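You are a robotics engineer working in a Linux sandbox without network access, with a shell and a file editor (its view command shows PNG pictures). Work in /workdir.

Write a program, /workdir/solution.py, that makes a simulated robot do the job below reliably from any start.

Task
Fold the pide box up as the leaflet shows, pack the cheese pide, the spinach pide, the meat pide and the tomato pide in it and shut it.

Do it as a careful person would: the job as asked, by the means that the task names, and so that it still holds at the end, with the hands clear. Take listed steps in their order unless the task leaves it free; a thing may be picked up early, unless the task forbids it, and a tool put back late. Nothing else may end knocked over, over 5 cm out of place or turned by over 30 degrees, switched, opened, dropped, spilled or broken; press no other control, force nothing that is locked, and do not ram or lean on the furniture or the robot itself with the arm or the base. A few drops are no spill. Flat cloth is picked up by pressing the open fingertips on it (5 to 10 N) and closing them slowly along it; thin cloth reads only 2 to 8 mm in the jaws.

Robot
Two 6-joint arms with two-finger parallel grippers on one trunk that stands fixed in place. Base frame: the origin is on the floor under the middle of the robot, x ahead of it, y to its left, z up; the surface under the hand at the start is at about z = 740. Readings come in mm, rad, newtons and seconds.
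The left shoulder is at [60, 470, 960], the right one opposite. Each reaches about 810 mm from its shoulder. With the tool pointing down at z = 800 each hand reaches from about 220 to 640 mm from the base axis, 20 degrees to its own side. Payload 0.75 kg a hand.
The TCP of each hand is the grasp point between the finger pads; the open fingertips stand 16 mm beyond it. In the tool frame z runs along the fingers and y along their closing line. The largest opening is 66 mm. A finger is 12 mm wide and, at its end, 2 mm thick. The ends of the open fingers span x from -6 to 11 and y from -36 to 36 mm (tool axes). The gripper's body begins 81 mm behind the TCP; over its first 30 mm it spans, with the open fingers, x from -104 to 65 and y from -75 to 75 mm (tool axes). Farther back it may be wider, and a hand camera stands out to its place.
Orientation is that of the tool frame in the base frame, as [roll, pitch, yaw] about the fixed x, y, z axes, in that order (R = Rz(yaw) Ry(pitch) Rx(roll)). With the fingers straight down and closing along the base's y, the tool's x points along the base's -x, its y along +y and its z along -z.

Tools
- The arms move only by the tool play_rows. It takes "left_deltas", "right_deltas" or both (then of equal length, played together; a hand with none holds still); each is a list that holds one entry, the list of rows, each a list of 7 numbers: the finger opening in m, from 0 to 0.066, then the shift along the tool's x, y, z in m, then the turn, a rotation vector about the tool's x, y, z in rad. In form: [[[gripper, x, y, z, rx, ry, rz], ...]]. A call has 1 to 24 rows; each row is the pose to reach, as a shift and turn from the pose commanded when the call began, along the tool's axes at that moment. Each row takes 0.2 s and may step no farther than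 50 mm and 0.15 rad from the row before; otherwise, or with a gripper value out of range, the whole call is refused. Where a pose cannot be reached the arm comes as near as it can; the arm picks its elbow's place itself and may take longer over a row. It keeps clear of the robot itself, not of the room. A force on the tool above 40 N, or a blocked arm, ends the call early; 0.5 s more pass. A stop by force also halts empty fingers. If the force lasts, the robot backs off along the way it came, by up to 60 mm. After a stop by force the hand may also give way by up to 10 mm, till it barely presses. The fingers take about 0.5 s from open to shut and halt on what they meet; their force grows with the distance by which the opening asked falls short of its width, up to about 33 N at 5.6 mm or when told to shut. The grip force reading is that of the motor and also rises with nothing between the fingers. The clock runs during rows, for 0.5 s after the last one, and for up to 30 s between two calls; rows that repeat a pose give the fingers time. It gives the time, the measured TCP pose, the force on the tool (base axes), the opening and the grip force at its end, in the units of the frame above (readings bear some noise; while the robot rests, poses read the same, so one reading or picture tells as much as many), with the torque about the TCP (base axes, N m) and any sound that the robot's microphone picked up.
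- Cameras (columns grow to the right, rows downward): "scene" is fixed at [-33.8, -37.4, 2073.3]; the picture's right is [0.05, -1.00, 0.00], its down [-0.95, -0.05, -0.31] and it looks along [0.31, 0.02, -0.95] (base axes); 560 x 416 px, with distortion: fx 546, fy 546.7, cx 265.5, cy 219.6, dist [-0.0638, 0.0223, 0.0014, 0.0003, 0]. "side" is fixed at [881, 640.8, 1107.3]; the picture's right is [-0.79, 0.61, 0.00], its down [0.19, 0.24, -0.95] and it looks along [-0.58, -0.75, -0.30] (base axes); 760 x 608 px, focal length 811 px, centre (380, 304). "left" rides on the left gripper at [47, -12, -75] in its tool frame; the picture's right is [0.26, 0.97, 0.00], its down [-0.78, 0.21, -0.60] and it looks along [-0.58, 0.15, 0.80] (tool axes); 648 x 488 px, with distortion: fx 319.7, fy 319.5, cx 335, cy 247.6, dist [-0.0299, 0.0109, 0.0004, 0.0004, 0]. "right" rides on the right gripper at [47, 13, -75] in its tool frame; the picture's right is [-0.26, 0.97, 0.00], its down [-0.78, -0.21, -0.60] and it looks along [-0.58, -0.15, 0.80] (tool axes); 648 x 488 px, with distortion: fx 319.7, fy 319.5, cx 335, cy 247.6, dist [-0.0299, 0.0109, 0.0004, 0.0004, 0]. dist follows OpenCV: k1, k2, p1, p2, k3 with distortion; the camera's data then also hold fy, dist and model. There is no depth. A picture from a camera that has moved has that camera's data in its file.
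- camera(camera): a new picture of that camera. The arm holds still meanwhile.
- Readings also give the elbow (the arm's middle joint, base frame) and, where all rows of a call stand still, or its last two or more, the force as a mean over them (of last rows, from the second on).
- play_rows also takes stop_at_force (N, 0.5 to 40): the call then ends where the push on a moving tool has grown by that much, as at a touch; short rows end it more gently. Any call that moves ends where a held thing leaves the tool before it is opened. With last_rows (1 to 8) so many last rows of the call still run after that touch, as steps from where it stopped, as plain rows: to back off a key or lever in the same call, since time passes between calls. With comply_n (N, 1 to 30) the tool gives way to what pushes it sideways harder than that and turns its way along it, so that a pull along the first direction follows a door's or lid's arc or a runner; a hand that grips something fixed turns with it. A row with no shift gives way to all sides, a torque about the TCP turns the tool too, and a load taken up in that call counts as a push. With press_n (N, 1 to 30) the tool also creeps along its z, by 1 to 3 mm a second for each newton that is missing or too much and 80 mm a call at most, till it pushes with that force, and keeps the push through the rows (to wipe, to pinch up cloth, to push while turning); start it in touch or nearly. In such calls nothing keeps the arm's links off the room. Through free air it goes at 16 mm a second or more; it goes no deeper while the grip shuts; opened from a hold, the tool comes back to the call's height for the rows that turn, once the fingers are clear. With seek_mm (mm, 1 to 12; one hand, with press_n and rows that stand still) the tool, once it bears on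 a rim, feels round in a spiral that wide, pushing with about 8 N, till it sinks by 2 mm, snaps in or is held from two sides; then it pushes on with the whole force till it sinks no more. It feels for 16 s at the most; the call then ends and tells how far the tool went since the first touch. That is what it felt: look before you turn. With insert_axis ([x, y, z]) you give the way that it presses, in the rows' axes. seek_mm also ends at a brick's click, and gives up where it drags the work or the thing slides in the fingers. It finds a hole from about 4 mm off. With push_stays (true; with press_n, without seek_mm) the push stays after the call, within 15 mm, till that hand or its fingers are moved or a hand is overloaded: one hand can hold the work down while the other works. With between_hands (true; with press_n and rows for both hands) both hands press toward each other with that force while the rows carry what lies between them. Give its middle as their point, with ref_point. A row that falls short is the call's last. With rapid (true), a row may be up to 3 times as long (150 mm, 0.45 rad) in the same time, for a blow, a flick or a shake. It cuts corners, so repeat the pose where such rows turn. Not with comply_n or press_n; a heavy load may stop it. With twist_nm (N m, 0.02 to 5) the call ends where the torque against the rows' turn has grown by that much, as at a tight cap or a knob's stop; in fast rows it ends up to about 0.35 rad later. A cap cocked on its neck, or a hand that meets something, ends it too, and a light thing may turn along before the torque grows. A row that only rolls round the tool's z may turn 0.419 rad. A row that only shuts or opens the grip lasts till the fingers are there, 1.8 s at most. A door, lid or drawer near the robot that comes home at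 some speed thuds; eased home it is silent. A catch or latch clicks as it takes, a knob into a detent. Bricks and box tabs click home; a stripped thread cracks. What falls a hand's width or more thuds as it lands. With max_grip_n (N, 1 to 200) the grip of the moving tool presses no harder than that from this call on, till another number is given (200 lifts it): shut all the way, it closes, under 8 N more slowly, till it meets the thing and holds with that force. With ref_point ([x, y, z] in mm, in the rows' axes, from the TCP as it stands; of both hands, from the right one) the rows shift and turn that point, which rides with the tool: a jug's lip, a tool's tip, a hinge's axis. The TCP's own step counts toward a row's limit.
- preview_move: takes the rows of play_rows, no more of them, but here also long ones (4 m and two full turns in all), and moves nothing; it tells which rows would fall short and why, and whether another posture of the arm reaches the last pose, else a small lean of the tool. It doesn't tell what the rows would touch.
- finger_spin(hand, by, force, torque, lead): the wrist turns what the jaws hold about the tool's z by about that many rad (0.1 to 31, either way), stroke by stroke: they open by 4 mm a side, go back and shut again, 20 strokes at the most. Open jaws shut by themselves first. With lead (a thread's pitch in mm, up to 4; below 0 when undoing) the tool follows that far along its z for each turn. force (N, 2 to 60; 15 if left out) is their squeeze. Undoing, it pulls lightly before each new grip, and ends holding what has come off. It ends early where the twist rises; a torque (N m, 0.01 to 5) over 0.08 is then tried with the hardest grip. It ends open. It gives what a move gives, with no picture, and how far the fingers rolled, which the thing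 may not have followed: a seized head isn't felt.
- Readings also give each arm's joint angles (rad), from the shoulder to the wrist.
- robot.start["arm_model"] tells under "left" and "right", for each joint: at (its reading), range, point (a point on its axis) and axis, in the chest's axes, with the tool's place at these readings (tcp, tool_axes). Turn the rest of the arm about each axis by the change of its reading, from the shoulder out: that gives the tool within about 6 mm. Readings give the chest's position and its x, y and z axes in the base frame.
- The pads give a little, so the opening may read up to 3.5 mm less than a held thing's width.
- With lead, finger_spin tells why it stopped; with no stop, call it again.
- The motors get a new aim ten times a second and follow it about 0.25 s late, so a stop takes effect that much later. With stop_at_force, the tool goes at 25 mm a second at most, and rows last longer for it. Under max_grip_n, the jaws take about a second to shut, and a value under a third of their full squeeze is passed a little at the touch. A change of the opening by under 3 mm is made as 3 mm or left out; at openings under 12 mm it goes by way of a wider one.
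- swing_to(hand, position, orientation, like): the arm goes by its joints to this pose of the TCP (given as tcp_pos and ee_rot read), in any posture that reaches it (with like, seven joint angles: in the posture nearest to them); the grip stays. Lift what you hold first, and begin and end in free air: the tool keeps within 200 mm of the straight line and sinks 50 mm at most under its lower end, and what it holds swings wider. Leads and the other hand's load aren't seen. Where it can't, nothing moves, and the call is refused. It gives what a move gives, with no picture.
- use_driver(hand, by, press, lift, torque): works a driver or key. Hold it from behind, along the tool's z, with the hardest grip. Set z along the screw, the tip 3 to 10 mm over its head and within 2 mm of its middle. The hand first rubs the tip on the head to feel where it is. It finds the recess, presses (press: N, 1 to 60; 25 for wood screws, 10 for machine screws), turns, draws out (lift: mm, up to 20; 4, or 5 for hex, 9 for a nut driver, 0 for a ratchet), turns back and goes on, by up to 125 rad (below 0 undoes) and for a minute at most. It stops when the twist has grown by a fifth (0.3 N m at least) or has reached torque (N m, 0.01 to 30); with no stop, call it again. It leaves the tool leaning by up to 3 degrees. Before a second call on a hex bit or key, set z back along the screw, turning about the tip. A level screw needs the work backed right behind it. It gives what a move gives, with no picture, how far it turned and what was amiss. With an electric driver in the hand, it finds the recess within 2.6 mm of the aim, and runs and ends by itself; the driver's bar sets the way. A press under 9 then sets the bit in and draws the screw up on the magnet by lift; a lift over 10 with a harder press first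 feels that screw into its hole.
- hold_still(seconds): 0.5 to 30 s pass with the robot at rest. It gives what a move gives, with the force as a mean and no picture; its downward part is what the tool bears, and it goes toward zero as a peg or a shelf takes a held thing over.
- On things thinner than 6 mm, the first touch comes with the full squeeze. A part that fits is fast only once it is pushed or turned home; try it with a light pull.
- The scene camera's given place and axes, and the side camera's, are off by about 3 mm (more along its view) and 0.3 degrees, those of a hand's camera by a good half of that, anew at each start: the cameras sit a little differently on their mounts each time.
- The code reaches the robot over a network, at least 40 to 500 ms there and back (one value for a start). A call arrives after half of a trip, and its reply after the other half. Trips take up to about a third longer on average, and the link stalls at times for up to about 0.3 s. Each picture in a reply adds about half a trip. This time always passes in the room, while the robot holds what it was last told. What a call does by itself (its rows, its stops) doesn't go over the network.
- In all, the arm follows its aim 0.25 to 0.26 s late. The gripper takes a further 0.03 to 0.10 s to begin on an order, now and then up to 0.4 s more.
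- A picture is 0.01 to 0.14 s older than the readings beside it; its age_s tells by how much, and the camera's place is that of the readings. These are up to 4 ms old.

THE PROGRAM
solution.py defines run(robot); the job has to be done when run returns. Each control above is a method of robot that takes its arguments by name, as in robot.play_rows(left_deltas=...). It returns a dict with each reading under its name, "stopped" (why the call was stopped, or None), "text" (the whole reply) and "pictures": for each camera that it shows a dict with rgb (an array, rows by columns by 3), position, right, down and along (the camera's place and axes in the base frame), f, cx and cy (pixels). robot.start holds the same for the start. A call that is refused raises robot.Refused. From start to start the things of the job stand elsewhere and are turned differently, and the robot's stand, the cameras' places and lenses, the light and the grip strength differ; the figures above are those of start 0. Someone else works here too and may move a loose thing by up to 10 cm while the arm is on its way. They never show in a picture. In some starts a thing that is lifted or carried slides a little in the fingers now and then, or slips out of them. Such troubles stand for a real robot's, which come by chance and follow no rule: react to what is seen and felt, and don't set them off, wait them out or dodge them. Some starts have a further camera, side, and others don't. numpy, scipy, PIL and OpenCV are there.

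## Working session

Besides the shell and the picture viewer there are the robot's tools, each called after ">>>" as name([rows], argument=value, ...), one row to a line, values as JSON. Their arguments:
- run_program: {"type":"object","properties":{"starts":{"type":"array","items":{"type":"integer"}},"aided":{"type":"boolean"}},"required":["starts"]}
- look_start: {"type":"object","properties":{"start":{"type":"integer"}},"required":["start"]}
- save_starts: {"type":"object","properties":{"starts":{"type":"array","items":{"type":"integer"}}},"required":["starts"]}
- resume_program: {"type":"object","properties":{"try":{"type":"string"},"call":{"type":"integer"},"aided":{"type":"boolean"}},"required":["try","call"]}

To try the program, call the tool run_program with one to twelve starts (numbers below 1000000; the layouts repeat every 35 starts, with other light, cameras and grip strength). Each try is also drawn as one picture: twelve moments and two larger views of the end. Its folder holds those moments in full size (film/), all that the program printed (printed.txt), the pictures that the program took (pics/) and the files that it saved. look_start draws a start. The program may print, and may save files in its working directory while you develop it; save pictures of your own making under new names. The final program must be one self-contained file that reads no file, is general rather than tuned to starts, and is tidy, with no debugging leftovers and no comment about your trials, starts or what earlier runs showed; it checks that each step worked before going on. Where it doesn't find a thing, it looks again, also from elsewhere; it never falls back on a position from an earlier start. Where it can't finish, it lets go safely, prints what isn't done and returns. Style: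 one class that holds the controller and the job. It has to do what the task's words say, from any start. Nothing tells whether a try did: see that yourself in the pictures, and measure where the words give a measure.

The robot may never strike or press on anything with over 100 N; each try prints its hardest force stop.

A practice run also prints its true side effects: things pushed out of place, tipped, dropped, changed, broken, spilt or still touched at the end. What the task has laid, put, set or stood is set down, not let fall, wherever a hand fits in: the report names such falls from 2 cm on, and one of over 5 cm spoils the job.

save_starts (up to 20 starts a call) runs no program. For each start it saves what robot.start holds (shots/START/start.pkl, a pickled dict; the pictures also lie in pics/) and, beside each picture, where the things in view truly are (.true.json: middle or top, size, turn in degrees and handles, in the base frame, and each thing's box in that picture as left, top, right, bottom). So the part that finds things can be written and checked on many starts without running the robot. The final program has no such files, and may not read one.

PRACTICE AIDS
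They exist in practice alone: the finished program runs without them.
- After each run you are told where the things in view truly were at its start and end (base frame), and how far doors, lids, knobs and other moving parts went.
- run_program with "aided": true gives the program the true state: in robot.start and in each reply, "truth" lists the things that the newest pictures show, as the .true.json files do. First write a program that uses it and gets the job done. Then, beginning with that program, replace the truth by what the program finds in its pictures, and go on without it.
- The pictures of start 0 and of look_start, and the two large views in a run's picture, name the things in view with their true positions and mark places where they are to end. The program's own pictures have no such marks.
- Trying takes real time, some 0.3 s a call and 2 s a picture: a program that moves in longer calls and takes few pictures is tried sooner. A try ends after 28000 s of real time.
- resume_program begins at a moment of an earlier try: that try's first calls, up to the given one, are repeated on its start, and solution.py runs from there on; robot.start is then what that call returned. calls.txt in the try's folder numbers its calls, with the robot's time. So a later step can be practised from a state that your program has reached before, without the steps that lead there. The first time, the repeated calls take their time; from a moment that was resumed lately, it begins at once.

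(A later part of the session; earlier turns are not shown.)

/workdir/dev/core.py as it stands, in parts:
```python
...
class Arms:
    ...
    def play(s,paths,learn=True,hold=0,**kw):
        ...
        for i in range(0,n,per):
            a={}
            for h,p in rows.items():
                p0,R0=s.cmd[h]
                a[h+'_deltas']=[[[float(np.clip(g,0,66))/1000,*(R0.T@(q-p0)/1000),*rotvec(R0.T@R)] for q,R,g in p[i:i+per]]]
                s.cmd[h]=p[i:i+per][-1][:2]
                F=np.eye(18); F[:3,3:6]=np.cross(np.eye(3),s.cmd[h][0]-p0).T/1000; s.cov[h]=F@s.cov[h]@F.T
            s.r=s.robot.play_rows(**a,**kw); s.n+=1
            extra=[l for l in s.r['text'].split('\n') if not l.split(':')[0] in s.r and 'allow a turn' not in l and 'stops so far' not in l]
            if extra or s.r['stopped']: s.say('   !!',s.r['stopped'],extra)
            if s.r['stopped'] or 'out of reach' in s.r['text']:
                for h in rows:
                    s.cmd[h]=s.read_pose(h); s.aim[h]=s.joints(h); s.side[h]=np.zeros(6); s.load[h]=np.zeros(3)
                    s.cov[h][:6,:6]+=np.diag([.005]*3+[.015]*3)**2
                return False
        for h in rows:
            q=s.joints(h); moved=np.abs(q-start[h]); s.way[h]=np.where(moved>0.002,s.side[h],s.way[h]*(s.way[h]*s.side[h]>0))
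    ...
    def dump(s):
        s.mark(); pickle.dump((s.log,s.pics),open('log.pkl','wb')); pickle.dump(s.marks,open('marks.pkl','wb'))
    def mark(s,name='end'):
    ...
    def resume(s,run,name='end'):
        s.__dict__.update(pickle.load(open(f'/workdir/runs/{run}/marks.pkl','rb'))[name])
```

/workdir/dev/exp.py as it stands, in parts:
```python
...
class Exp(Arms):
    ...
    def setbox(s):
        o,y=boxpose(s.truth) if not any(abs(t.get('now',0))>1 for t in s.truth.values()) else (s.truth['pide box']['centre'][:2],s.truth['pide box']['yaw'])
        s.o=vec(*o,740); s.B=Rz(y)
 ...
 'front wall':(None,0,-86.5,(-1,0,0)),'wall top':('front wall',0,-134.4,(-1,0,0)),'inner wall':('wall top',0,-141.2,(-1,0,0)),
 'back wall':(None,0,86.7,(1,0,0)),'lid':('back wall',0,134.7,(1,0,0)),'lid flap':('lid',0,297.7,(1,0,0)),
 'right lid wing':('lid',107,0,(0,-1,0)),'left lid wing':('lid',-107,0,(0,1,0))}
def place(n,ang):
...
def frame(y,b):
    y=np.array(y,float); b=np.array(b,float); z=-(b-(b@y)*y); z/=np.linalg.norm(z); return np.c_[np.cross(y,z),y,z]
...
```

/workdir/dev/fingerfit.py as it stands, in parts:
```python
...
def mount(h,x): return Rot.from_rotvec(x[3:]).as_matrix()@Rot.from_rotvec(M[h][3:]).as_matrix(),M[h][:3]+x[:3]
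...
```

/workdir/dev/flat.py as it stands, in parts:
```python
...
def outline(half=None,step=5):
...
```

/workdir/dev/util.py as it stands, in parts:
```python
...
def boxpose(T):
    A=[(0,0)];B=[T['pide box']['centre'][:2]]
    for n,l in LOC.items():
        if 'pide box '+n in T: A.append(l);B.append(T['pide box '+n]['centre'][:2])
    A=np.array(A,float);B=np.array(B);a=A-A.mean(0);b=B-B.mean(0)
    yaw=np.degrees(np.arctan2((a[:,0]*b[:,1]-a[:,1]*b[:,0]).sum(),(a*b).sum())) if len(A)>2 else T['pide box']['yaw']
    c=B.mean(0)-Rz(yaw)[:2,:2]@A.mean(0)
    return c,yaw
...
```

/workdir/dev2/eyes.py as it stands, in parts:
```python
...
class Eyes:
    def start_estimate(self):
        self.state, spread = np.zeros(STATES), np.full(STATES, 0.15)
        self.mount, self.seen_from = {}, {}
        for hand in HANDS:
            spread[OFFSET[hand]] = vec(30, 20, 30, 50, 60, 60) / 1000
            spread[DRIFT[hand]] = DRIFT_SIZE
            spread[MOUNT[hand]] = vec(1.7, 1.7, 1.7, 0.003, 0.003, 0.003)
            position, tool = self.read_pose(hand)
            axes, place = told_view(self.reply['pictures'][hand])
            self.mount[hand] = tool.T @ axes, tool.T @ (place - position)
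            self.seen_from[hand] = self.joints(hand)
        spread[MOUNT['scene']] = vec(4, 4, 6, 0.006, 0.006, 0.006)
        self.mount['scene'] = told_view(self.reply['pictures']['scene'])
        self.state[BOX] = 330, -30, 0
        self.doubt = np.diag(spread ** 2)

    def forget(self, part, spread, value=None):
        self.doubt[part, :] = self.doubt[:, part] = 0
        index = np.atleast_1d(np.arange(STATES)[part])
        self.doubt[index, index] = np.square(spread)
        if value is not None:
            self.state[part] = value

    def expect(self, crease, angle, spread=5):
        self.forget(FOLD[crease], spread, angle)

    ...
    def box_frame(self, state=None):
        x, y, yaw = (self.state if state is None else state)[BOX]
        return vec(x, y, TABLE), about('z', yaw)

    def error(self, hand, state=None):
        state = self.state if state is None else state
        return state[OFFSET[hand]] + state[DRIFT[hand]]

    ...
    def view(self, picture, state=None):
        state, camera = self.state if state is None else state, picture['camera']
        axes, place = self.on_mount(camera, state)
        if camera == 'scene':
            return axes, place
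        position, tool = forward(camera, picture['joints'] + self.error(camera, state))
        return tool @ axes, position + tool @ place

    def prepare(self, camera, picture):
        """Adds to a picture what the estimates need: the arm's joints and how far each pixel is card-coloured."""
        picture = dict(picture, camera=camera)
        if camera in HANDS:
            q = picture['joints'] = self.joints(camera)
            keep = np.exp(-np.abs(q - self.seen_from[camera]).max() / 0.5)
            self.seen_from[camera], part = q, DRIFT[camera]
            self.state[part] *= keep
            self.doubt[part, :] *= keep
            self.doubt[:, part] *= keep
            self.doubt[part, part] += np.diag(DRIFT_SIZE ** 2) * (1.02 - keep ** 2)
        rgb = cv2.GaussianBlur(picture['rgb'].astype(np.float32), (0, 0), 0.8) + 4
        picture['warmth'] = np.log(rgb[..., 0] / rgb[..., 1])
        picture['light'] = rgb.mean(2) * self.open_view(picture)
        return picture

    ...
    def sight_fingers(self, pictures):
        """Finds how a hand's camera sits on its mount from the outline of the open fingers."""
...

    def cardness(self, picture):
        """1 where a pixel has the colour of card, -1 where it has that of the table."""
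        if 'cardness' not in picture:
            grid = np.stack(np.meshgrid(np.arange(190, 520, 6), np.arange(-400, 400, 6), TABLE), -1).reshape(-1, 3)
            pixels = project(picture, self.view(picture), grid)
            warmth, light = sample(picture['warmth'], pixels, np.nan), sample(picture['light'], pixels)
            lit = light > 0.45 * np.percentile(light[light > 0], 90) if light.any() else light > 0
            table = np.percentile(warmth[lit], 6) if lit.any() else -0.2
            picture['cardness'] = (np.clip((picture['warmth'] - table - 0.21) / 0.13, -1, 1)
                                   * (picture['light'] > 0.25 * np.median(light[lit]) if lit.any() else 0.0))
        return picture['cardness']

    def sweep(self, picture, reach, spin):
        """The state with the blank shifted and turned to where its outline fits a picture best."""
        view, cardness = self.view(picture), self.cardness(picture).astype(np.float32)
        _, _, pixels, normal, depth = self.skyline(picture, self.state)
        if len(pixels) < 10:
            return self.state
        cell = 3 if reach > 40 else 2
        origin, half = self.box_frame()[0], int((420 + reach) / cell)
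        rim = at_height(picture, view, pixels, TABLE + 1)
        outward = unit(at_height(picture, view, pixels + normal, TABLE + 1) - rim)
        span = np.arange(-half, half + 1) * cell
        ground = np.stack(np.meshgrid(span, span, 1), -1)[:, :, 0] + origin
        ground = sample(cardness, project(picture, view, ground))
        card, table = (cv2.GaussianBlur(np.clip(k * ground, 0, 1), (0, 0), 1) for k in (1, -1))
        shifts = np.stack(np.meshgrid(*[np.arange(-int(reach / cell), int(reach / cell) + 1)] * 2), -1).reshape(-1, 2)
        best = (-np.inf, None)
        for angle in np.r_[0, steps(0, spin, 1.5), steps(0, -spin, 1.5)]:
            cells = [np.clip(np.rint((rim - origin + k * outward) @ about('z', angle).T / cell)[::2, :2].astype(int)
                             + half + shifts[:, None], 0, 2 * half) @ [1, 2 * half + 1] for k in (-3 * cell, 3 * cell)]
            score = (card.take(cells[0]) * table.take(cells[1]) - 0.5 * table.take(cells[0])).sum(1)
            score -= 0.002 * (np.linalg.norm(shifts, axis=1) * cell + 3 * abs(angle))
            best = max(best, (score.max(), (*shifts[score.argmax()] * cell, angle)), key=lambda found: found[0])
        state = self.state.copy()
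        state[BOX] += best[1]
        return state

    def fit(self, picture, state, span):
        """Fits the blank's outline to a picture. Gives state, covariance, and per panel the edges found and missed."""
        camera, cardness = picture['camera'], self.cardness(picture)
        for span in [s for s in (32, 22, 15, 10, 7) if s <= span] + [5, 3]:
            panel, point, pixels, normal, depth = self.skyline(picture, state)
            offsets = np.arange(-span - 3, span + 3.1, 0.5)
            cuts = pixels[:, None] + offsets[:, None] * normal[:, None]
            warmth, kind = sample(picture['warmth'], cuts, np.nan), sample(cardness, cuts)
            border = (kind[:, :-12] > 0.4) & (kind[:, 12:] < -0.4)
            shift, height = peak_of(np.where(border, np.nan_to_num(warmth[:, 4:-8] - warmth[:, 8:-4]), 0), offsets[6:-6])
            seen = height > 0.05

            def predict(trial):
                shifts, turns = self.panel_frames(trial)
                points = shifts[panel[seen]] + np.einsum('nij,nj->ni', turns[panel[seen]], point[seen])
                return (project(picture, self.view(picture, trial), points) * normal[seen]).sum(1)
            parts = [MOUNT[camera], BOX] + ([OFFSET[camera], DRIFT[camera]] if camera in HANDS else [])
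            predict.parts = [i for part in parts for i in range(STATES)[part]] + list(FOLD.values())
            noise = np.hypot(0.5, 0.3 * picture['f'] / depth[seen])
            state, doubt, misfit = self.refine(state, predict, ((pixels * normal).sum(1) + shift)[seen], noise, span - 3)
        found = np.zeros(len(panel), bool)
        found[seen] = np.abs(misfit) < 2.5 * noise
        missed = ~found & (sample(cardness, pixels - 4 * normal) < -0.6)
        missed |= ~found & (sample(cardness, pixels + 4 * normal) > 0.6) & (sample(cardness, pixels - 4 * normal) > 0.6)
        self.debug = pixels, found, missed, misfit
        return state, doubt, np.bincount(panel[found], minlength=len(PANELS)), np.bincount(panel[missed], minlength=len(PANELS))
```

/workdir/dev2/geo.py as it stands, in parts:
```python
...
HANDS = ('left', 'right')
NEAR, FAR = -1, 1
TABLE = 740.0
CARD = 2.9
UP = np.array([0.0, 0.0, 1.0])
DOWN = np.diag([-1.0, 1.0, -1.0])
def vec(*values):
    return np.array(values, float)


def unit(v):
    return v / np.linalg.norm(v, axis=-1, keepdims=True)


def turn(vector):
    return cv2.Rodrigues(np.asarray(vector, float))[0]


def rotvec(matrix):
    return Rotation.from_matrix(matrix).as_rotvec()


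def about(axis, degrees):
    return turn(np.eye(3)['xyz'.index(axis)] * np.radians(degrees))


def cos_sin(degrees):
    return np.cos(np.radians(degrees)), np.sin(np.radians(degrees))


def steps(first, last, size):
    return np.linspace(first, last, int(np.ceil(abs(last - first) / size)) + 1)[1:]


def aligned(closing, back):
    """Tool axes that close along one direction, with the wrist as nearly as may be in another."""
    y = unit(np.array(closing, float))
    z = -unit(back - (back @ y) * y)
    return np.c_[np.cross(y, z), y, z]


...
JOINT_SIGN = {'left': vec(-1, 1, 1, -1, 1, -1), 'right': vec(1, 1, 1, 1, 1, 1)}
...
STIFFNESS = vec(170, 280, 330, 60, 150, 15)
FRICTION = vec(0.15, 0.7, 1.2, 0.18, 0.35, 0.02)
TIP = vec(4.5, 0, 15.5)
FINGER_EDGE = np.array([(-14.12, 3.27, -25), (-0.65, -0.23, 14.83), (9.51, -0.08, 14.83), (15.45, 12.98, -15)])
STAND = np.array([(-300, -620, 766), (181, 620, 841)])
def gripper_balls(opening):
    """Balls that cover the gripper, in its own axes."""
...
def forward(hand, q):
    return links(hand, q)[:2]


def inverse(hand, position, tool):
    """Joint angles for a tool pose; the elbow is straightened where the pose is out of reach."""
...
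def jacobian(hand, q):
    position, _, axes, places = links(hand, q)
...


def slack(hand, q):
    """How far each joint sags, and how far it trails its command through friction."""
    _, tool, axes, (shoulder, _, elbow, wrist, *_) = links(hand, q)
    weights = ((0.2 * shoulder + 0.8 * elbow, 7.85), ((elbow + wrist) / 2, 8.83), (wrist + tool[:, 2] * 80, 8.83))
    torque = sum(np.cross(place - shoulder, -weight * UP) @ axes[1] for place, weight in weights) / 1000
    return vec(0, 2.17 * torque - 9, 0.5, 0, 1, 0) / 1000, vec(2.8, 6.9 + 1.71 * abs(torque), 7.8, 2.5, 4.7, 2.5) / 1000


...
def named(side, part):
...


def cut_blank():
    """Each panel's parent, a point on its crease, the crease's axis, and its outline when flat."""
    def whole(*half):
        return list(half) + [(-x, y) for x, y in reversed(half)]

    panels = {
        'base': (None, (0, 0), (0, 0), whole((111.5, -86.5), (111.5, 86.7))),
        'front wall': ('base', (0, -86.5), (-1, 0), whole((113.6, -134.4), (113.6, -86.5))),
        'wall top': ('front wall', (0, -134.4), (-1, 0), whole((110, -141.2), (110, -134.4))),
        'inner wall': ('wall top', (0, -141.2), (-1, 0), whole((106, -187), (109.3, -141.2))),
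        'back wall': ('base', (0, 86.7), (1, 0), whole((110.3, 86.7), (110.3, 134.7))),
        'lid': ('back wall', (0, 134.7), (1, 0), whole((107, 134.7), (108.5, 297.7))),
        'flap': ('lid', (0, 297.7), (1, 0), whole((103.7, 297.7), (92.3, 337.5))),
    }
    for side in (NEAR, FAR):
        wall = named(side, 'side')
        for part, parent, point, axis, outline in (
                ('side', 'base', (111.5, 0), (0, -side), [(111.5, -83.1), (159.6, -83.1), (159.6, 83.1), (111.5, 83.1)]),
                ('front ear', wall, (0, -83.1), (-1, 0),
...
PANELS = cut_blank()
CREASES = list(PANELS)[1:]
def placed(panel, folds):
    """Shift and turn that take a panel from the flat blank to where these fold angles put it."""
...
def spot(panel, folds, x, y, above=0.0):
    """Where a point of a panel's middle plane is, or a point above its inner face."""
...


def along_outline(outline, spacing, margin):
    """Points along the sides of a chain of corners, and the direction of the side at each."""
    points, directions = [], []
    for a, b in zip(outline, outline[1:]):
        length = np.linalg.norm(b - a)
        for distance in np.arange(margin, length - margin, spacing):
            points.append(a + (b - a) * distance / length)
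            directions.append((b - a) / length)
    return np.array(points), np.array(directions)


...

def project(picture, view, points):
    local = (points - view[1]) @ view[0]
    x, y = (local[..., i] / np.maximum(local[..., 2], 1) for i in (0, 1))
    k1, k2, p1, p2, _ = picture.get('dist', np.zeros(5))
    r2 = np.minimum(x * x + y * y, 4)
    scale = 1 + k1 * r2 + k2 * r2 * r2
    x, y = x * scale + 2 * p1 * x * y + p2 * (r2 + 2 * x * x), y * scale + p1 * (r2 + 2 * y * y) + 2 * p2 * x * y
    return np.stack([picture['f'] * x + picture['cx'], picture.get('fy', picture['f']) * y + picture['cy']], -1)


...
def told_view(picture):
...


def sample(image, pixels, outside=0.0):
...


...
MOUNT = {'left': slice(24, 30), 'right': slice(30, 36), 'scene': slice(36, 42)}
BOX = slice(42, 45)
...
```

```bash
cd /workdir/dev2; python3 - <<'E'
s=open('eyes.py').read()
old=s[s.index("    def cardness(self, picture):"):s.index("    def sweep(")]
new='''    def cardness(self, picture):
        """1 where a pixel has the colour of card, -1 where it has that of the table."""
        if 'cardness' not in picture:
            grid = np.stack(np.meshgrid(np.arange(190, 480, 6), np.arange(-400, 400, 6), TABLE), -1).reshape(-1, 3)
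            pixels = project(picture, self.view(picture), grid)
            warmth, light = sample(picture['warmth'], pixels), sample(picture['light'], pixels)
            shade = 0.25 * np.median(light[light > 0]) if light.any() else 0
            counts = self.tints[picture['camera']]
            counts += np.exp(-((warmth[light > shade, None] - TINTS) / 0.025) ** 2).sum(0)
            paired = np.sqrt(counts) + np.sqrt(np.interp(TINTS - CARD_OVER_TABLE, TINTS, counts))
            picture['tint'] = TINTS[np.argmax(paired * (TINTS > 0.04))]
            picture['cardness'] = np.clip((picture['warmth'] - picture['tint'] + 0.1) / 0.09, -1, 1) * (picture['light'] > shade)
        return picture['cardness']

'''
s=s.replace(old,new)
s=s.replace("        self.mount, self.seen_from = {}, {}\n","        self.mount, self.seen_from = {}, {}\n        self.tints = {camera: np.zeros(len(TINTS)) for camera in MOUNT}\n")
s=s.replace("""            q = picture['joints'] = self.joints(camera)
""","""            axes, place = told_view(picture)
            tool = axes @ self.mount[camera][0].T
            q = picture['joints'] = nudged(camera, self.joints(camera), place - tool @ self.mount[camera][1], tool)
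""")
s=s.replace("        self.debug = pixels, found, missed, misfit\n","        self.debug = pixels, found, missed, misfit  #dev\n")
open('eyes.py','w').write(s)
g=open('geo.py').read()
g=g.replace('''def slack(hand, q):''','''def nudged(hand, q, position, tool):
    """The joint angles near q that give a pose near q's."""
    now, axes = forward(hand, q)
    miss = np.r_[(position - now) / 200, rotvec(tool @ axes.T)]
    slope = jacobian(hand, q) * vec(5, 5, 5, 1, 1, 1)[:, None]
    return q + np.linalg.solve(slope.T @ slope + 0.01 * np.eye(6), slope.T @ miss)


def slack(hand, q):''')
g=g.replace('''def project(picture''','''TINTS = np.arange(-0.3, 0.42, 0.01)
CARD_OVER_TABLE = 0.29


def project(picture''')
g=g.replace('''def aligned(''','''def tilted(tilt, lean=0, roll=0):
    """Tool axes with the wrist tilted toward -Y and leaned toward +X, after a roll from closing along Y."""
    return about('x', tilt) @ about('y', lean) @ about('z', roll) @ DOWN


def aligned(''')
open('geo.py','w').write(g)
E
cat > arms.py <<'E'
from geo import *


class Arms:
    def start_arms(self):
        self.command = {hand: self.read_pose(hand) for hand in HANDS}
        self.aim = {hand: self.joints(hand) for hand in HANDS}
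        self.asked = {hand: self.opening(hand) for hand in HANDS}
        self.load, self.trend, self.rubbing = ({hand: np.zeros(6) for hand in HANDS} for _ in range(3))
        self.trim = {hand: np.zeros(12) for hand in HANDS}
        self.trim_doubt = {hand: np.diag((vec(6, 6, 6, 10, 10, 5, 1, 5, 4, 2, 2, 1, 1, 3, 2, 1, 1, 1) / 1000) ** 2)
                           for hand in HANDS}

    def read_pose(self, hand):
        return vec(*self.reply[hand + '_tcp_pos']), Rotation.from_euler('xyz', self.reply[hand + '_ee_rot']).as_matrix()

    def joints(self, hand):
        q = np.array(self.reply[hand + '_joint angles'])[[0, 1, 3, 4, 5, 6]] * JOINT_SIGN[hand]
        return (q + nudged(hand, q, *self.read_pose(hand))) / 2

    def opening(self, hand):
        return self.reply[hand + '_finger_gap']

    def pose(self, hand):
        return forward(hand, self.joints(hand) + self.error(hand))

    def goal(self, hand):
        return forward(hand, self.aim[hand] + self.error(hand))

    def force(self, hand):
        """The force on the fingers in the box's frame, with the joints' friction taken out."""
        slope = jacobian(hand, self.joints(hand))
        torques = slope.T @ np.r_[self.reply[hand + '_wrist_force'], self.reply[hand + '_torque']] + FRICTION * self.rubbing[hand]
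        weight = 1 / (0.4 * FRICTION + 0.1)
        return np.linalg.lstsq(slope[:3].T * weight[:, None], torques * weight, rcond=None)[0] @ self.box_frame()[1]

    def fingertip(self, hand, finger=0):
        """Where a fingertip, or the middle between the two, is in the box's frame."""
        (position, tool), (origin, axes) = self.pose(hand), self.box_frame()
        return (position + tool @ (TIP + vec(0, finger * self.opening(hand) / 2, 0)) - origin) @ axes

    def waypoint(self, tip, tool, opening, finger=0, push=(0, 0, 0)):
        """The pose, opening and load that put a fingertip, or the middle between the two, at a point of the box's frame."""
        origin, axes = self.box_frame()
        tool, force = axes @ tool, axes @ vec(*push)
        arm = tool @ (TIP + vec(0, finger * opening / 2, 0))
        return origin + axes @ vec(*tip) - arm, tool, opening, np.r_[force, np.cross(arm, force) / 1000]

    def line(self, hand, waypoints, pace=35, spin=7):
        """A path of straight pieces, with at most pace mm and spin degrees to a row."""
        path, last = [], (*self.goal(hand), self.asked[hand], self.load[hand])
        for waypoint in waypoints:
            shift, swing = waypoint[0] - last[0], rotvec(last[1].T @ waypoint[1])
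            size = max(np.linalg.norm(shift) / pace, np.degrees(np.linalg.norm(swing)) / spin,
                       np.linalg.norm(waypoint[3] - last[3]) / 6, 0.5)
            for t in steps(0, 1, 1 / size):
                q = inverse(hand, last[0] + t * shift, last[1] @ turn(t * swing)) - self.error(hand)
                path.append((q, last[2] + t * (waypoint[2] - last[2]), last[3] + t * (waypoint[3] - last[3])))
            last = waypoint
        return path

    def arc(self, hand, waypoint):
        """A path through free air that is straight in the joints."""
        first, last = self.aim[hand], inverse(hand, *waypoint[:2]) - self.error(hand)
        size = max(np.linalg.norm(waypoint[0] - self.goal(hand)[0]) / 40, np.abs(last - first).max() / 0.125, 0.5)
        return [(first + t * (last - first), waypoint[2], np.zeros(6)) for t in steps(0, 1, 1 / size)]

    def commands(self, hand, path):
        """The poses to command for a path, allowing for sag, friction and load."""
        poses, self.trend[hand] = [], np.zeros(6)
        for q, opening, load in path:
            give = jacobian(hand, q).T @ load / STIFFNESS
            step = np.clip((q - self.aim[hand]) / 0.0015, -1, 1)
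            if step.any() or not self.trend[hand].any():
                self.trend[hand] = step + (1 - np.abs(step)) * np.clip(give / 0.008, -1, 1)
            self.aim[hand], self.asked[hand], self.load[hand] = q, opening, load
            sag, band = slack(hand, q)
            q = q + give - sag - self.trim[hand][:6] + (band + self.trim[hand][6:]) * self.trend[hand]
            self.check(hand, q, opening)  #dev
            q[2] = max(q[2], STRAIGHTEST)
            poses.append((*forward(hand, q), opening))
        return poses

    def play(self, paths, free=False, rest=0, **options):
        """Plays the hands' paths together; free ones touch nothing. False if the robot broke off."""
        length = max(map(len, paths.values())) + rest
        poses = {hand: self.commands(hand, path + path[-1:] * (length - len(path))) for hand, path in paths.items()}
        before = {hand: self.joints(hand) for hand in paths}
        rows, last = [], dict(self.command)
        for i in range(length):
            moves = {hand: (poses[hand][i][0] - last[hand][0], rotvec(last[hand][1].T @ poses[hand][i][1])) for hand in paths}
            size = max(max(np.linalg.norm(shift) / 49, np.linalg.norm(swing) / 0.147, 0.5) for shift, swing in moves.values())
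            rows += [{hand: (last[hand][0] + t * shift, last[hand][1] @ turn(t * swing), poses[hand][i][2])
                      for hand, (shift, swing) in moves.items()} for t in steps(0, 1, 1 / size)]
            last = rows[-1]
        for part in np.array_split(rows, -(-len(rows) // 24)):
            if not self.send(part, options):
                return False
        for hand in paths:
            moved = np.abs(self.joints(hand) - before[hand])
            kept = self.rubbing[hand] * (self.rubbing[hand] * self.trend[hand] > 0)
            self.rubbing[hand] = np.where(moved > 0.002, self.trend[hand], kept)
            if free:
                self.learn(hand, moved)
        return True

    def send(self, rows, options):
        deltas = {}
        for hand in rows[0]:
            position, tool = self.command[hand]
            deltas[hand + '_deltas'] = [[[float(np.clip(row[hand][2], 0, 66)) / 1000, *(row[hand][0] - position) @ tool / 1000,
                                          *rotvec(tool.T @ row[hand][1])] for row in rows]]
            self.command[hand] = rows[-1][hand][:2]
            spread = np.eye(18)
            spread[:3, 3:6] = np.cross(np.eye(3), self.command[hand][0] - position).T / 1000
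            self.trim_doubt[hand] = spread @ self.trim_doubt[hand] @ spread.T
        self.reply = self.robot.play_rows(**deltas, **options)
        self.log_call()  #dev
        if self.reply['stopped'] or 'out of reach' in self.reply['text']:
            for hand in rows[0]:
                self.command[hand], self.aim[hand], self.load[hand] = self.read_pose(hand), self.joints(hand), np.zeros(6)
                self.trim_doubt[hand][:6, :6] += LOST_COMMAND
            return False
        return True

    def learn(self, hand, moved):
        """Corrects the record of the commanded pose, and the sag and friction, from where a free move ended."""
        q, doubt = self.joints(hand), self.trim_doubt[hand]
        miss = q - self.aim[hand]
        doubt[6:12, 6:12] += np.diag(vec(0.5, 2, 2, 0.5, 1, 0.5) / 1000) ** 2 * min(1, moved[:3].max() / 0.3)
        slope = np.c_[np.linalg.pinv(jacobian(hand, q), 0.01), np.eye(6), -np.diag(self.trend[hand])]
        sliding = (moved > 0.004) & (np.abs(self.trend[hand]) > 0.99)
        noise = np.diag(np.where(sliding, vec(1.5, 1.5, 2, 3, 2.5, 3), vec(4, 15, 10, 5, 6, 5)) / 1000) ** 2
        if miss @ np.linalg.solve(slope @ doubt @ slope.T + noise, miss) > 30:
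            doubt[:6, :6] += LOST_COMMAND
            self.note('   lost command', hand, miss * 1000)  #dev
        gain = doubt @ slope.T @ np.linalg.inv(slope @ doubt @ slope.T + noise)
        change, (position, tool) = gain @ miss, self.command[hand]
        self.trim_doubt[hand] = doubt - gain @ slope @ doubt
        self.command[hand] = position + change[:3] * 1000, turn(change[3:6]) @ tool
        self.trim[hand] = self.trim[hand] + change[6:]

    def move(self, hand, waypoints, pace=35, spin=7, **options):
        return self.play({hand: self.line(hand, waypoints, pace, spin)}, **options)

    def fly(self, hand, waypoint):
        return self.play({hand: self.arc(hand, waypoint)}, free=True)

    def settle(self, hand, waypoint, pace=15):
        """Goes to a waypoint through free air, and once more if the hand is not quite there."""
        self.move(hand, [waypoint], pace, free=True)
        for _ in range(2):
            self.note('      settle', hand, self.pose(hand)[0] - waypoint[0])  #dev
            if np.linalg.norm(self.pose(hand)[0] - waypoint[0]) < 1.3:
                break
            self.aim[hand] = self.joints(hand)
            self.move(hand, [waypoint], free=True)

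    def withdrawal(self, hand, height, opening=None):
        """A path that takes the load off a hand and then raises it."""
        position, tool = self.goal(hand)
        if self.load[hand].any():
            position = self.pose(hand)[0]
        opening = self.asked[hand] if opening is None else opening
        return self.line(hand, [(position + rise * UP, tool, opening, np.zeros(6)) for rise in (0, min(12, height), height)])

    def lift(self, hand, height, opening=None):
        self.play({hand: self.withdrawal(hand, height, opening)}, free=height > 30)
E
python3 - <<'E'
g=open('/workdir/dev2/geo.py').read()
g=g.replace("TIP = vec(4.5, 0, 15.5)\n","STRAIGHTEST = 0.6\nLOST_COMMAND = np.diag(vec(5, 5, 5, 15, 15, 15) / 1000) ** 2\nTIP = vec(4.5, 0, 15.5)\n")
open('/workdir/dev2/geo.py','w').write(g)
E
grep -n "def steps" -A2 geo.py
```

```text
38:def steps(first, last, size):
39-    return np.linspace(first, last, int(np.ceil(abs(last - first) / size)) + 1)[1:]
40-
```

```bash
cd /workdir/dev2; cat > job.py <<'E'
from geo import *


class Job:
    def __init__(self, robot):
        self.robot, self.reply = robot, robot.start
        self.start_arms()
        self.start_estimate()

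    # Looking

    def picture(self, camera):
        reply = self.robot.camera(camera=camera)
        self.log_picture(camera, reply)  #dev
        return self.prepare(camera, reply['pictures'][camera])

    def absorb(self, picture, reach=0, span=10):
        """Takes a picture into the estimate if the blank shows in it within reach of where it is expected."""
        start = self.sweep(picture, reach, reach / 5) if reach else self.state
        state, doubt, found, missed = self.fit(picture, start, span)
        good = found.sum() >= 15 and missed.sum() < 0.2 * found.sum()
        self.log_fit(picture, state, doubt, found, missed, good)  #dev
        if good:
            self.state, self.doubt = state, doubt
        return good

    def look(self, camera, reach=0, span=10):
        return self.absorb(self.picture(camera), reach, span)

    def loosen(self, shift, spin):
        """Allows for the blank having slid by about so many mm and degrees."""
        self.doubt[BOX, BOX] += np.diag(vec(shift, shift, spin) ** 2)

    def find_blank(self):
        self.forget(BOX, (100, 100, 30), (330, -30, 8))
        return self.absorb(self.prepare('scene', self.reply['pictures']['scene']), 170, 7)

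    def calibrate(self):
        """Shows the blank to both hand cameras from several sides, to find where the hands truly are."""
        pictures = [self.prepare(hand, self.reply['pictures'][hand]) for hand in HANDS]
        centre = self.state[BOX][1]
        for x, aside, height, tilt, lean, roll in SURVEY:
            poses = {hand: (vec(x, k * max(k * centre + 120 + k * 60, 50) + k * aside, TABLE + height),
                            tilted(-k * tilt, lean, k * roll), 66) for hand, k in zip(HANDS, (1, -1))}
            self.play({hand: self.arc(hand, poses[hand]) for hand in HANDS}, free=True)
            pictures += [self.picture(hand) for hand in HANDS]
        for first in range(2):
            self.sight_fingers(pictures[first::2])
        doubt = self.doubt.copy()
        for reach in (90, 0):
            self.doubt = doubt.copy()
            for picture in pictures[2:]:
                self.absorb(picture, reach, 15)

    # Moving and holding the blank

    def shove(self, goal):
        """Slides the blank to a place and turn under the fingertips of both hands."""
        spots = {'left': (vec(20, 105, CARD + 1), tilted(-30)), 'right': (vec(20, -55, CARD + 1), tilted(30))}
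        self.play({hand: self.arc(hand, self.waypoint(tip + 70 * UP, tool, 0)) for hand, (tip, tool) in spots.items()}, free=True)
        for hand in HANDS:
            self.look(hand)
        self.play({hand: self.line(hand, [self.waypoint(tip + 10 * UP, tool, 0)], 20) for hand, (tip, tool) in spots.items()}, free=True)
        self.play({hand: self.line(hand, [self.waypoint(tip, tool, 0, push=-7 * UP)], 4) for hand, (tip, tool) in spots.items()})
        for _ in range(4):
            start, miss = self.state[BOX].copy(), goal - self.state[BOX]
            if np.abs(miss * (1, 1, 3)).max() < 4:
                break
            tips = {hand: np.r_[self.fingertip(hand)[:2], CARD + 1] for hand in HANDS}
            drag = {hand: unit(np.r_[miss[:2] @ about('z', start[2])[:2, :2], 0] + np.radians(miss[2]) * np.cross(UP, tips[hand]))
                    for hand in HANDS}
            for hand in HANDS: self.status(hand, 0, 'pressing')  #dev
            waypoints = {hand: [] for hand in HANDS}
            for t in steps(0, 1, 8 / np.linalg.norm(miss * (1, 1, 2))):
                self.state[BOX] = start + t * miss
                for hand in HANDS:
                    waypoints[hand].append(self.waypoint(tips[hand], spots[hand][1], 0, push=4 * drag[hand] - 7 * UP))
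            self.play({hand: self.line(hand, waypoints[hand]) for hand in HANDS})
            for hand in HANDS: self.status(hand, 0, 'dragged')  #dev
            self.loosen(12, 4)
            self.look('right', 30)
            self.look('left')
        self.play({hand: self.withdrawal(hand, 70) for hand in HANDS}, free=True)
        self.loosen(2, 1)

    def hold(self, hand, x, y, tool, force=9):
        """Presses the blank to the table with the closed fingertips."""
        tip = vec(x, y, CARD + 1)
        self.fly(hand, self.waypoint(tip + 75 * UP, tool, 0))
        self.move(hand, [self.waypoint(tip + 10 * UP, tool, 0)], 20, free=True)
        self.move(hand, [self.waypoint(tip, tool, 0, push=-force * UP)], 4)
        self.status(hand, 0, 'holds')  #dev

    # Getting hold of a panel that lies flat

    def prise(self, hand, panel, x, lean, peak=42):
        """Nips a flat panel between its edge and the card behind its crease, and bends it up far enough to stay off the table."""
        crease, way, edge = extent(panel)
        opening, drop = abs(edge - crease) + 2.5, 5 * abs(cos_sin(lean)[1])

        def outer(beyond, height, push=(0, 0, 0)):
            return self.waypoint((x, edge + way * beyond, drop + height), tilted(-6.5 * way, lean), opening, way, push)
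        self.fly(hand, outer(7, 70))
        self.look(hand)
        self.move(hand, [outer(7, 25)], 20, free=True)
        self.look(hand)
        self.settle(hand, outer(7, 9))
        self.move(hand, [outer(7, 0, (0, 0, -5))], 4)
        self.status(hand, way, 'on table')  #dev
        self.move(hand, [outer(-2, 0, (0, -5 * way, -4))], 3)
        self.status(hand, way, 'at edge')  #dev
        slip = self.fingertip(hand, way) - (x, edge, drop)
        heel = vec(x, crease - 2.5 * way, CARD)

        def nip(angle, squeeze=5):
            chord = spot(panel, {panel: angle}, x, edge, -0.5) - heel
            tool = tilted(way * np.degrees(np.arctan2(chord[2], way * chord[1])), lean)
            position, tool, span, load = self.waypoint(heel + slip + drop * UP, tool, np.linalg.norm(chord), -way, -18 * UP)
            return position, tool, span - squeeze, load
        self.move(hand, [nip(0, 0), nip(0, 0), nip(0), nip(0)], spin=3)
        self.status(hand, -way, 'squeezed')  #dev
        self.move(hand, [nip(angle) for angle in steps(0, peak, 4)])
        self.status(hand, -way, 'peak')  #dev
        rest = sprung(peak)
        self.move(hand, [nip(angle) for angle in steps(peak, rest + 3, 5)] + [nip(rest, squeeze) for squeeze in (1, -4)])
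        self.lift(hand, 25, 66)
        self.loosen(4, 2)
        self.expect(panel, rest)

    def scoop(self, hand, panel, x, lean, tilt=33):
        """Slips a finger under a raised edge and closes the jaws on the panel as it lifts it. Gives the depth of the hold."""
        _, way, edge = extent(panel)
        tool, rest = tilted(-way * tilt, lean), self.folds()[panel]
        depth = (spot(panel, {panel: rest}, x, edge, -CARD / 2)[2] - 2.5 - 5 * abs(cos_sin(lean)[1])) / -tool[2, 2]

        def under(angle, opening, back=0):
            tip = spot(panel, {panel: angle}, x, edge, -CARD / 2) + depth * tool[:, 2] + vec(0, way * back, 0)
            return self.waypoint(tip, tool, opening, way)

        def room(angle):
            cos, sin = cos_sin(angle + tilt)
            return max((depth * cos + 3) / sin - 2, 5)
        position, *others = under(rest, 45, 12)
        self.move(hand, [(position + (depth + 22) * UP, *others)], free=True)
        self.move(hand, [(position, *others)], 10, free=True)
        self.status(hand, way, 'before edge')  #dev
        self.move(hand, [under(rest, 42)] + [under(angle, room(angle)) for angle in [rest, *steps(rest, 90 - tilt, 7)]]
                  + [under(90 - tilt, 0)], 8, rest=2)
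        self.status(hand, 0, 'pinched')  #dev
        return depth

    # The folds

    def fold_side(self, side):
        """Raises a side wall by its front ear, creases it past upright, and turns the ear in."""
        hand, wall, ear = 'right', named(side, 'side'), named(side, 'front ear')
        inward, upright = (20, 84) if side == NEAR else (8, 90)
        self.shove(WORK_PLACE[side])
        self.mark('shoved ' + wall)  #dev
        self.hold('left', -50 * side, 10, tilted(-30))
        self.prise(hand, ear, 131 * side, -side * inward)
        self.look(hand)
        self.mark('prised ' + wall)  #dev
        depth = self.scoop(hand, ear, 136 * side, -side * inward, 35)
        grip = side * (136 - 6 * cos_sin(inward)[1]), extent(ear)[2] + depth - 6

        def held(raised, turned, swung=upright, opening=0, pull=0, back=0):
            folds = {wall: raised, ear: turned}
            axes, (cos, sin) = placed(ear, folds)[1], cos_sin(swung)
            tool = aligned(axes[:, 2], axes @ vec(side * sin, -cos, 0))
            push = pull * placed(wall, {wall: raised + 0.7 * turned})[1][:, 2]
            return self.waypoint(spot(ear, folds, *grip) + (6 - back) * tool[:, 2], tool, opening, push=push)
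        self.move(hand, [held(angle, 55, np.interp(angle, (0, 85), (-inward, upright)), pull=5) for angle in steps(0, 85, 5)],
                  max_grip_n=16)
        self.status(hand, 0, 'wall 85'); self.peek(hand)  #dev
        self.move(hand, [held(93 - angle / 7, angle) for angle in steps(55, 0, 7)] + [held(angle, 0) for angle in steps(93, 136, 6)],
                  max_grip_n=200)
        self.status(hand, 0, 'wall 136'); self.peek(hand)  #dev
        self.move(hand, [held(angle, 0) for angle in steps(136, 90, 7)]
                  + [held(max(84, 90 - angle / 8), angle) for angle in steps(0, 162, 8)], spin=8.3)
        self.status(hand, 0, 'ear 162'); self.peek(hand)  #dev
        self.move(hand, [held(84, angle) for angle in steps(162, 88, 8)]
                  + [held(84, 88, opening=16, back=back) for back in (0, 0, 60)], spin=8.3)
        self.expect(wall, 66, 8)
        self.expect(ear, 85, 10)
        self.loosen(3, 1.5)
        self.lift('left', 70)
        for camera in HANDS:
            self.look(camera, span=15)
        self.mark('folded ' + wall)  #dev
E
python3 - <<'E'
g=open('/workdir/dev2/geo.py').read()
g=g.replace('''def along_outline(''','''def extent(panel):
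    """For a panel whose crease runs along X: the crease's Y, the way the panel points, and its free edge's Y."""
    _, (_, crease, _), _, outline = PANELS[panel]
    way = int(np.sign(crease))
    return crease, way, way * np.max(way * outline[:, 1])


def sprung(peak):
    """The angle to which a crease springs back after it has been folded so far."""
    return 0.57 * (peak - 11)


def along_outline(''')
g+='''

# The job. Places of the blank are x, y and turn in degrees.

WORK_PLACE = {FAR: vec(308, -90, 3), NEAR: vec(345, -80, 4.5)}
SURVEY = ((290, 0, 190, 15, 15, -20), (330, 30, 130, 30, 0, -60), (270, 0, 110, 5, 25, 15), (350, -10, 100, 35, -10, -30))
'''
open('/workdir/dev2/geo.py','w').write(g)
E
cat > dev.py <<'E'
"""Development harness: logging, marks, dry runs."""
import pickle, copy, time, os, traceback
from geo import *
from arms import Arms
from eyes import Eyes
from job import Job
np.set_printoptions(precision=1,suppress=True,linewidth=220)
TRUE={n:'pide box '+n.replace('near','left').replace('far','right').replace('wing','lid wing').replace('flap','lid flap') for n in CREASES}
SHORT={n:''.join(w[0] for w in n.split()) for n in CREASES}|{'front wall':'FW','wall top':'WT','inner wall':'IW','back wall':'BW','lid':'LID','flap':'FLAP'}
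def true_box(seen):
    folds={n:seen[t]['now'] for n,t in TRUE.items() if t in seen}
    P=[(spot(n,folds,*(PANELS[n][3].min(0)+PANELS[n][3].max(0))/2)[:2],seen[t]['centre'][:2]) for n,t in TRUE.items() if t in seen and (PANELS[n][0]=='base' or PANELS[n][0] in folds) and 'wing' not in n and 'inner' not in n]
    if 'pide box' in seen: P.append(((0,0),seen['pide box']['centre'][:2]))
    if len(P)<4: return (vec(*seen['pide box']['centre'][:2],seen['pide box']['yaw']) if 'pide box' in seen else None),folds
    A,B=(np.array(x,float) for x in zip(*P)); H=(A-A.mean(0)).T@(B-B.mean(0)); y=np.degrees(np.arctan2(H[0,1]-H[1,0],H[0,0]+H[1,1]))
    return vec(*(B.mean(0)-about('z',y)[:2,:2]@A.mean(0)),y),folds
class Dev(Job,Arms,Eyes):
    KEEP=('robot','out','marks','pics','debug')
    def __init__(s,robot,resume=None):
        s.out=open('out.txt','w',buffering=1); s.marks={}; s.pics=[]; s.n=0; s.seen={}; s.flags={}; s.robot=robot
        if resume:
            s.__dict__.update(pickle.load(open(f'/workdir/runs/{resume[0]}/marks.pkl','rb'))[resume[1]])
        else: Job.__init__(s,robot)
    def note(s,*a): print(f'[{s.n} {s.reply["time_s"]:.0f}s]',*a,file=s.out)
    def log_call(s):
        s.n+=1; r=s.reply
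        extra=[l for l in r['text'].split('\n') if not l.split(':')[0] in r and 'allow a turn' not in l and 'stops so far' not in l]
        if extra or r['stopped']: s.note('   !!',r['stopped'],extra)
    def log_picture(s,camera,reply):
        s.n+=1; s.seen={t['name']:t for t in (reply.get('truth') or [])}
        s.pics.append(dict(camera=camera,n=s.n,picture=reply['pictures'][camera],seen=s.seen,vars=s.snapshot()))
    def truth(s):
        box,folds=true_box(s.seen); return box,{SHORT[n]:round(a) for n,a in folds.items() if abs(a)>1.5}
    def log_fit(s,p,state,doubt,found,missed,good):
        box,folds=s.truth(); c=p['camera']; d=''
        if c in HANDS:
            def rel(st): P,R=forward(c,p['joints']+s.error(c,st)); o,B=s.box_frame(st); return B.T@(P+R@TIP-o)
            d=f'tip {rel(state)} moved {rel(state)-rel(s.state)}'
        s.note('  see',c,'ok' if good else 'BAD',f'{found.sum()}/{missed.sum()}',d,'box',state[BOX],'' if box is None else f'err {state[BOX]-box}',{SHORT[n]:round(a) for n,a in s.folds(state).items() if abs(a)>1.5} or '',folds or '')
        px,f,m,_=s.debug; im=p['rgb'].copy()
        for u,ff,mm in zip(px,f,m): cv2.circle(im,tuple(np.rint(u).astype(int)),2,(0,0,255) if ff else (255,0,0) if mm else (255,255,0),-1)
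        cv2.imwrite(f'fit_{s.n:03d}_{c}.jpg',im[:,:,::-1])
    def peek(s,camera='scene'):
        s.log_picture(camera,s.robot.camera(camera=camera)); b=s.seen.get('pide box'); s.note('  peek',camera,*s.truth(),b and b['tilt'] or '')
    def status(s,h,f=0,tag=''):
        (p,R),(g,G),B=s.pose(h),s.goal(h),s.box_frame()[1]
        s.note(tag,h,'tip',s.fingertip(h,f),'err',(p-g)@B,'rot',np.degrees(rotvec(R@G.T))@B,'F',s.force(h),'gap',s.opening(h))
    def check(s,h,q,g):
        a=s.aim[h]; bad=[]
        if min(q[2],a[2])<.72: bad.append(f'reach {q[2]:.2f}')
        if abs(a[3])>2.8 or abs(a[5])>2.9 or not .25<a[4]<2.1 or a[1]>1.2: bad.append(f'joints {np.round(a,2).tolist()}')
        P,R=s.goal(h)
        G=np.array([[x*(1-t)+X*t,y*(g/2+2+20*t),16-62*t] for t in np.linspace(0,1,8) for x,X in ((-1,-27),(10,21)) for y in (-1,1)]+[[x,y,z] for x in (-104,-55) for y in (-22,22) for z in (-98,-135)]+[[x,y,z] for x in (45,65) for y in (-24,24) for z in (-76,-95)]+[[x,y,z] for x in (-30,14) for y in (-max(52,42+g/2),max(52,42+g/2)) for z in (-70,-105)])@R.T+P
        d=np.hypot(np.clip(G[:,0]-178,0,None),np.clip(G[:,2]-838,0,None)).min()
        if d<10: bad.append(f'stand {d:.0f}')
        if G[32:,2].min()<752: bad.append(f'table {G[32:,2].min()-740:.0f}')
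        def balls(k):
            P,R=s.goal(k); return [(P+R@c,r) for c,r in gripper_balls(s.asked[k])]+[(P-R[:,2]*z,36) for z in (115,150,200)]
        d=min(np.linalg.norm(c-C)-r-R for c,r in balls('left') for C,R in balls('right'))
        if d<15: bad.append(f'hands {d:.0f}')
        for b in bad:
            k=(s.n,h,b.split()[0])
            if k not in s.flags: s.flags[k]=b; s.note('   CHECK',h,b,'line',[f.lineno for f in traceback.extract_stack() if f.filename.endswith('job.py')])
    def snapshot(s): return copy.deepcopy({k:v for k,v in s.__dict__.items() if k not in s.KEEP and k!='reply'}|{'reply':{k:v for k,v in s.reply.items() if k!='pictures'}})
    def mark(s,name='end'): s.marks[name]=s.snapshot(); s.note('MARK',name,s.n)
    def dump(s):
        s.mark(); pickle.dump(s.pics,open('pics.pkl','wb')); pickle.dump(s.marks,open('marks.pkl','wb'))
E
cat > dry.py <<'E'
"""Runs solution.py against an ideal robot, to catch unreachable poses and typos."""
import sys,runpy,os,pickle
sys.path[:0]=['/workdir/dev2','/workdir/dev']; import dev,util; from geo import *
os.makedirs('/tmp/dry',exist_ok=True); os.chdir('/tmp/dry'); D=dev.Dev
S=int(sys.argv[1]) if len(sys.argv)>1 else 25
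def send(s,rows,options):
    for h in rows[0]:
        s.command[h]=rows[-1][h][:2]; q=s.aim[h]; P,R=forward(h,q); j=q*JOINT_SIGN[h]
        s.reply.update({h+'_joint angles':[j[0],j[1],0,*j[2:]],h+'_tcp_pos':P,h+'_ee_rot':Rotation.from_matrix(R).as_euler('xyz'),h+'_finger_gap':max(s.asked[h],2.5)})
    s.n+=1; s.reply['time_s']+=.9+.2*len(rows); return True
def find(s): c,y=util.boxpose(util.truth(S)); s.state[BOX]=[*c,y]; return True
D.send=send; D.find_blank=find; D.picture=lambda s,c:{'camera':c}; D.absorb=lambda s,*a,**k:True; D.sight_fingers=D.peek=D.status=D.learn=lambda *a,**k:None
D.dump=lambda s:print('time',s.reply['time_s'],'calls',s.n)
class Rb: start=pickle.load(open(f'/workdir/shots/{S}/start.pkl','rb'))
try: runpy.run_path('/workdir/solution.py')['run'](Rb())
finally: os.system('grep -E "CHECK|MARK" out.txt')
E
cat > ../solution.py <<'E'
import sys; sys.path.insert(0,'/workdir/dev2')
from dev import *
def run(robot):
    a=Dev(robot)
    try:
        a.find_blank(); a.calibrate(); a.mark('calibrated')
        a.fold_side(FAR); a.fold_side(NEAR)
    finally: a.dump()
E
for s in 25 21 34 4; do python3 dry.py $s; done
```

```text
[4 13s] MARK calibrated 4
[9 24s] MARK shoved far side 9
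[21 47s] MARK prised far side 21
[30 76s] MARK folded far side 30
[35 86s] MARK shoved near side 35
[47 108s] MARK prised near side 47
[56 137s] MARK folded near side 56
time 137.39999999999998 calls 56
[0 0s]    CHECK left reach 0.73 line [45]
[4 14s] MARK calibrated 4
[9 24s] MARK shoved far side 9
[21 47s] MARK prised far side 21
[30 77s] MARK folded far side 30
[35 86s] MARK shoved near side 35
[47 109s] MARK prised near side 47
[56 138s] MARK folded near side 56
time 137.79999999999998 calls 56
[4 14s] MARK calibrated 4
[7 20s]    CHECK left hands 11 line [158, 78]
[7 20s]    CHECK right hands -29 line [158, 78]
[10 29s] MARK shoved far side 10
[22 51s] MARK prised far side 22
[31 81s] MARK folded far side 31
[36 90s] MARK shoved near side 36
[48 113s] MARK prised near side 48
[57 142s] MARK folded near side 57
time 141.89999999999998 calls 57
[4 13s] MARK calibrated 4
[9 23s] MARK shoved far side 9
[21 46s] MARK prised far side 21
[30 76s] MARK folded far side 30
[35 85s] MARK shoved near side 35
[47 107s] MARK prised near side 47
[56 137s] MARK folded near side 56
time 136.6 calls 56
```

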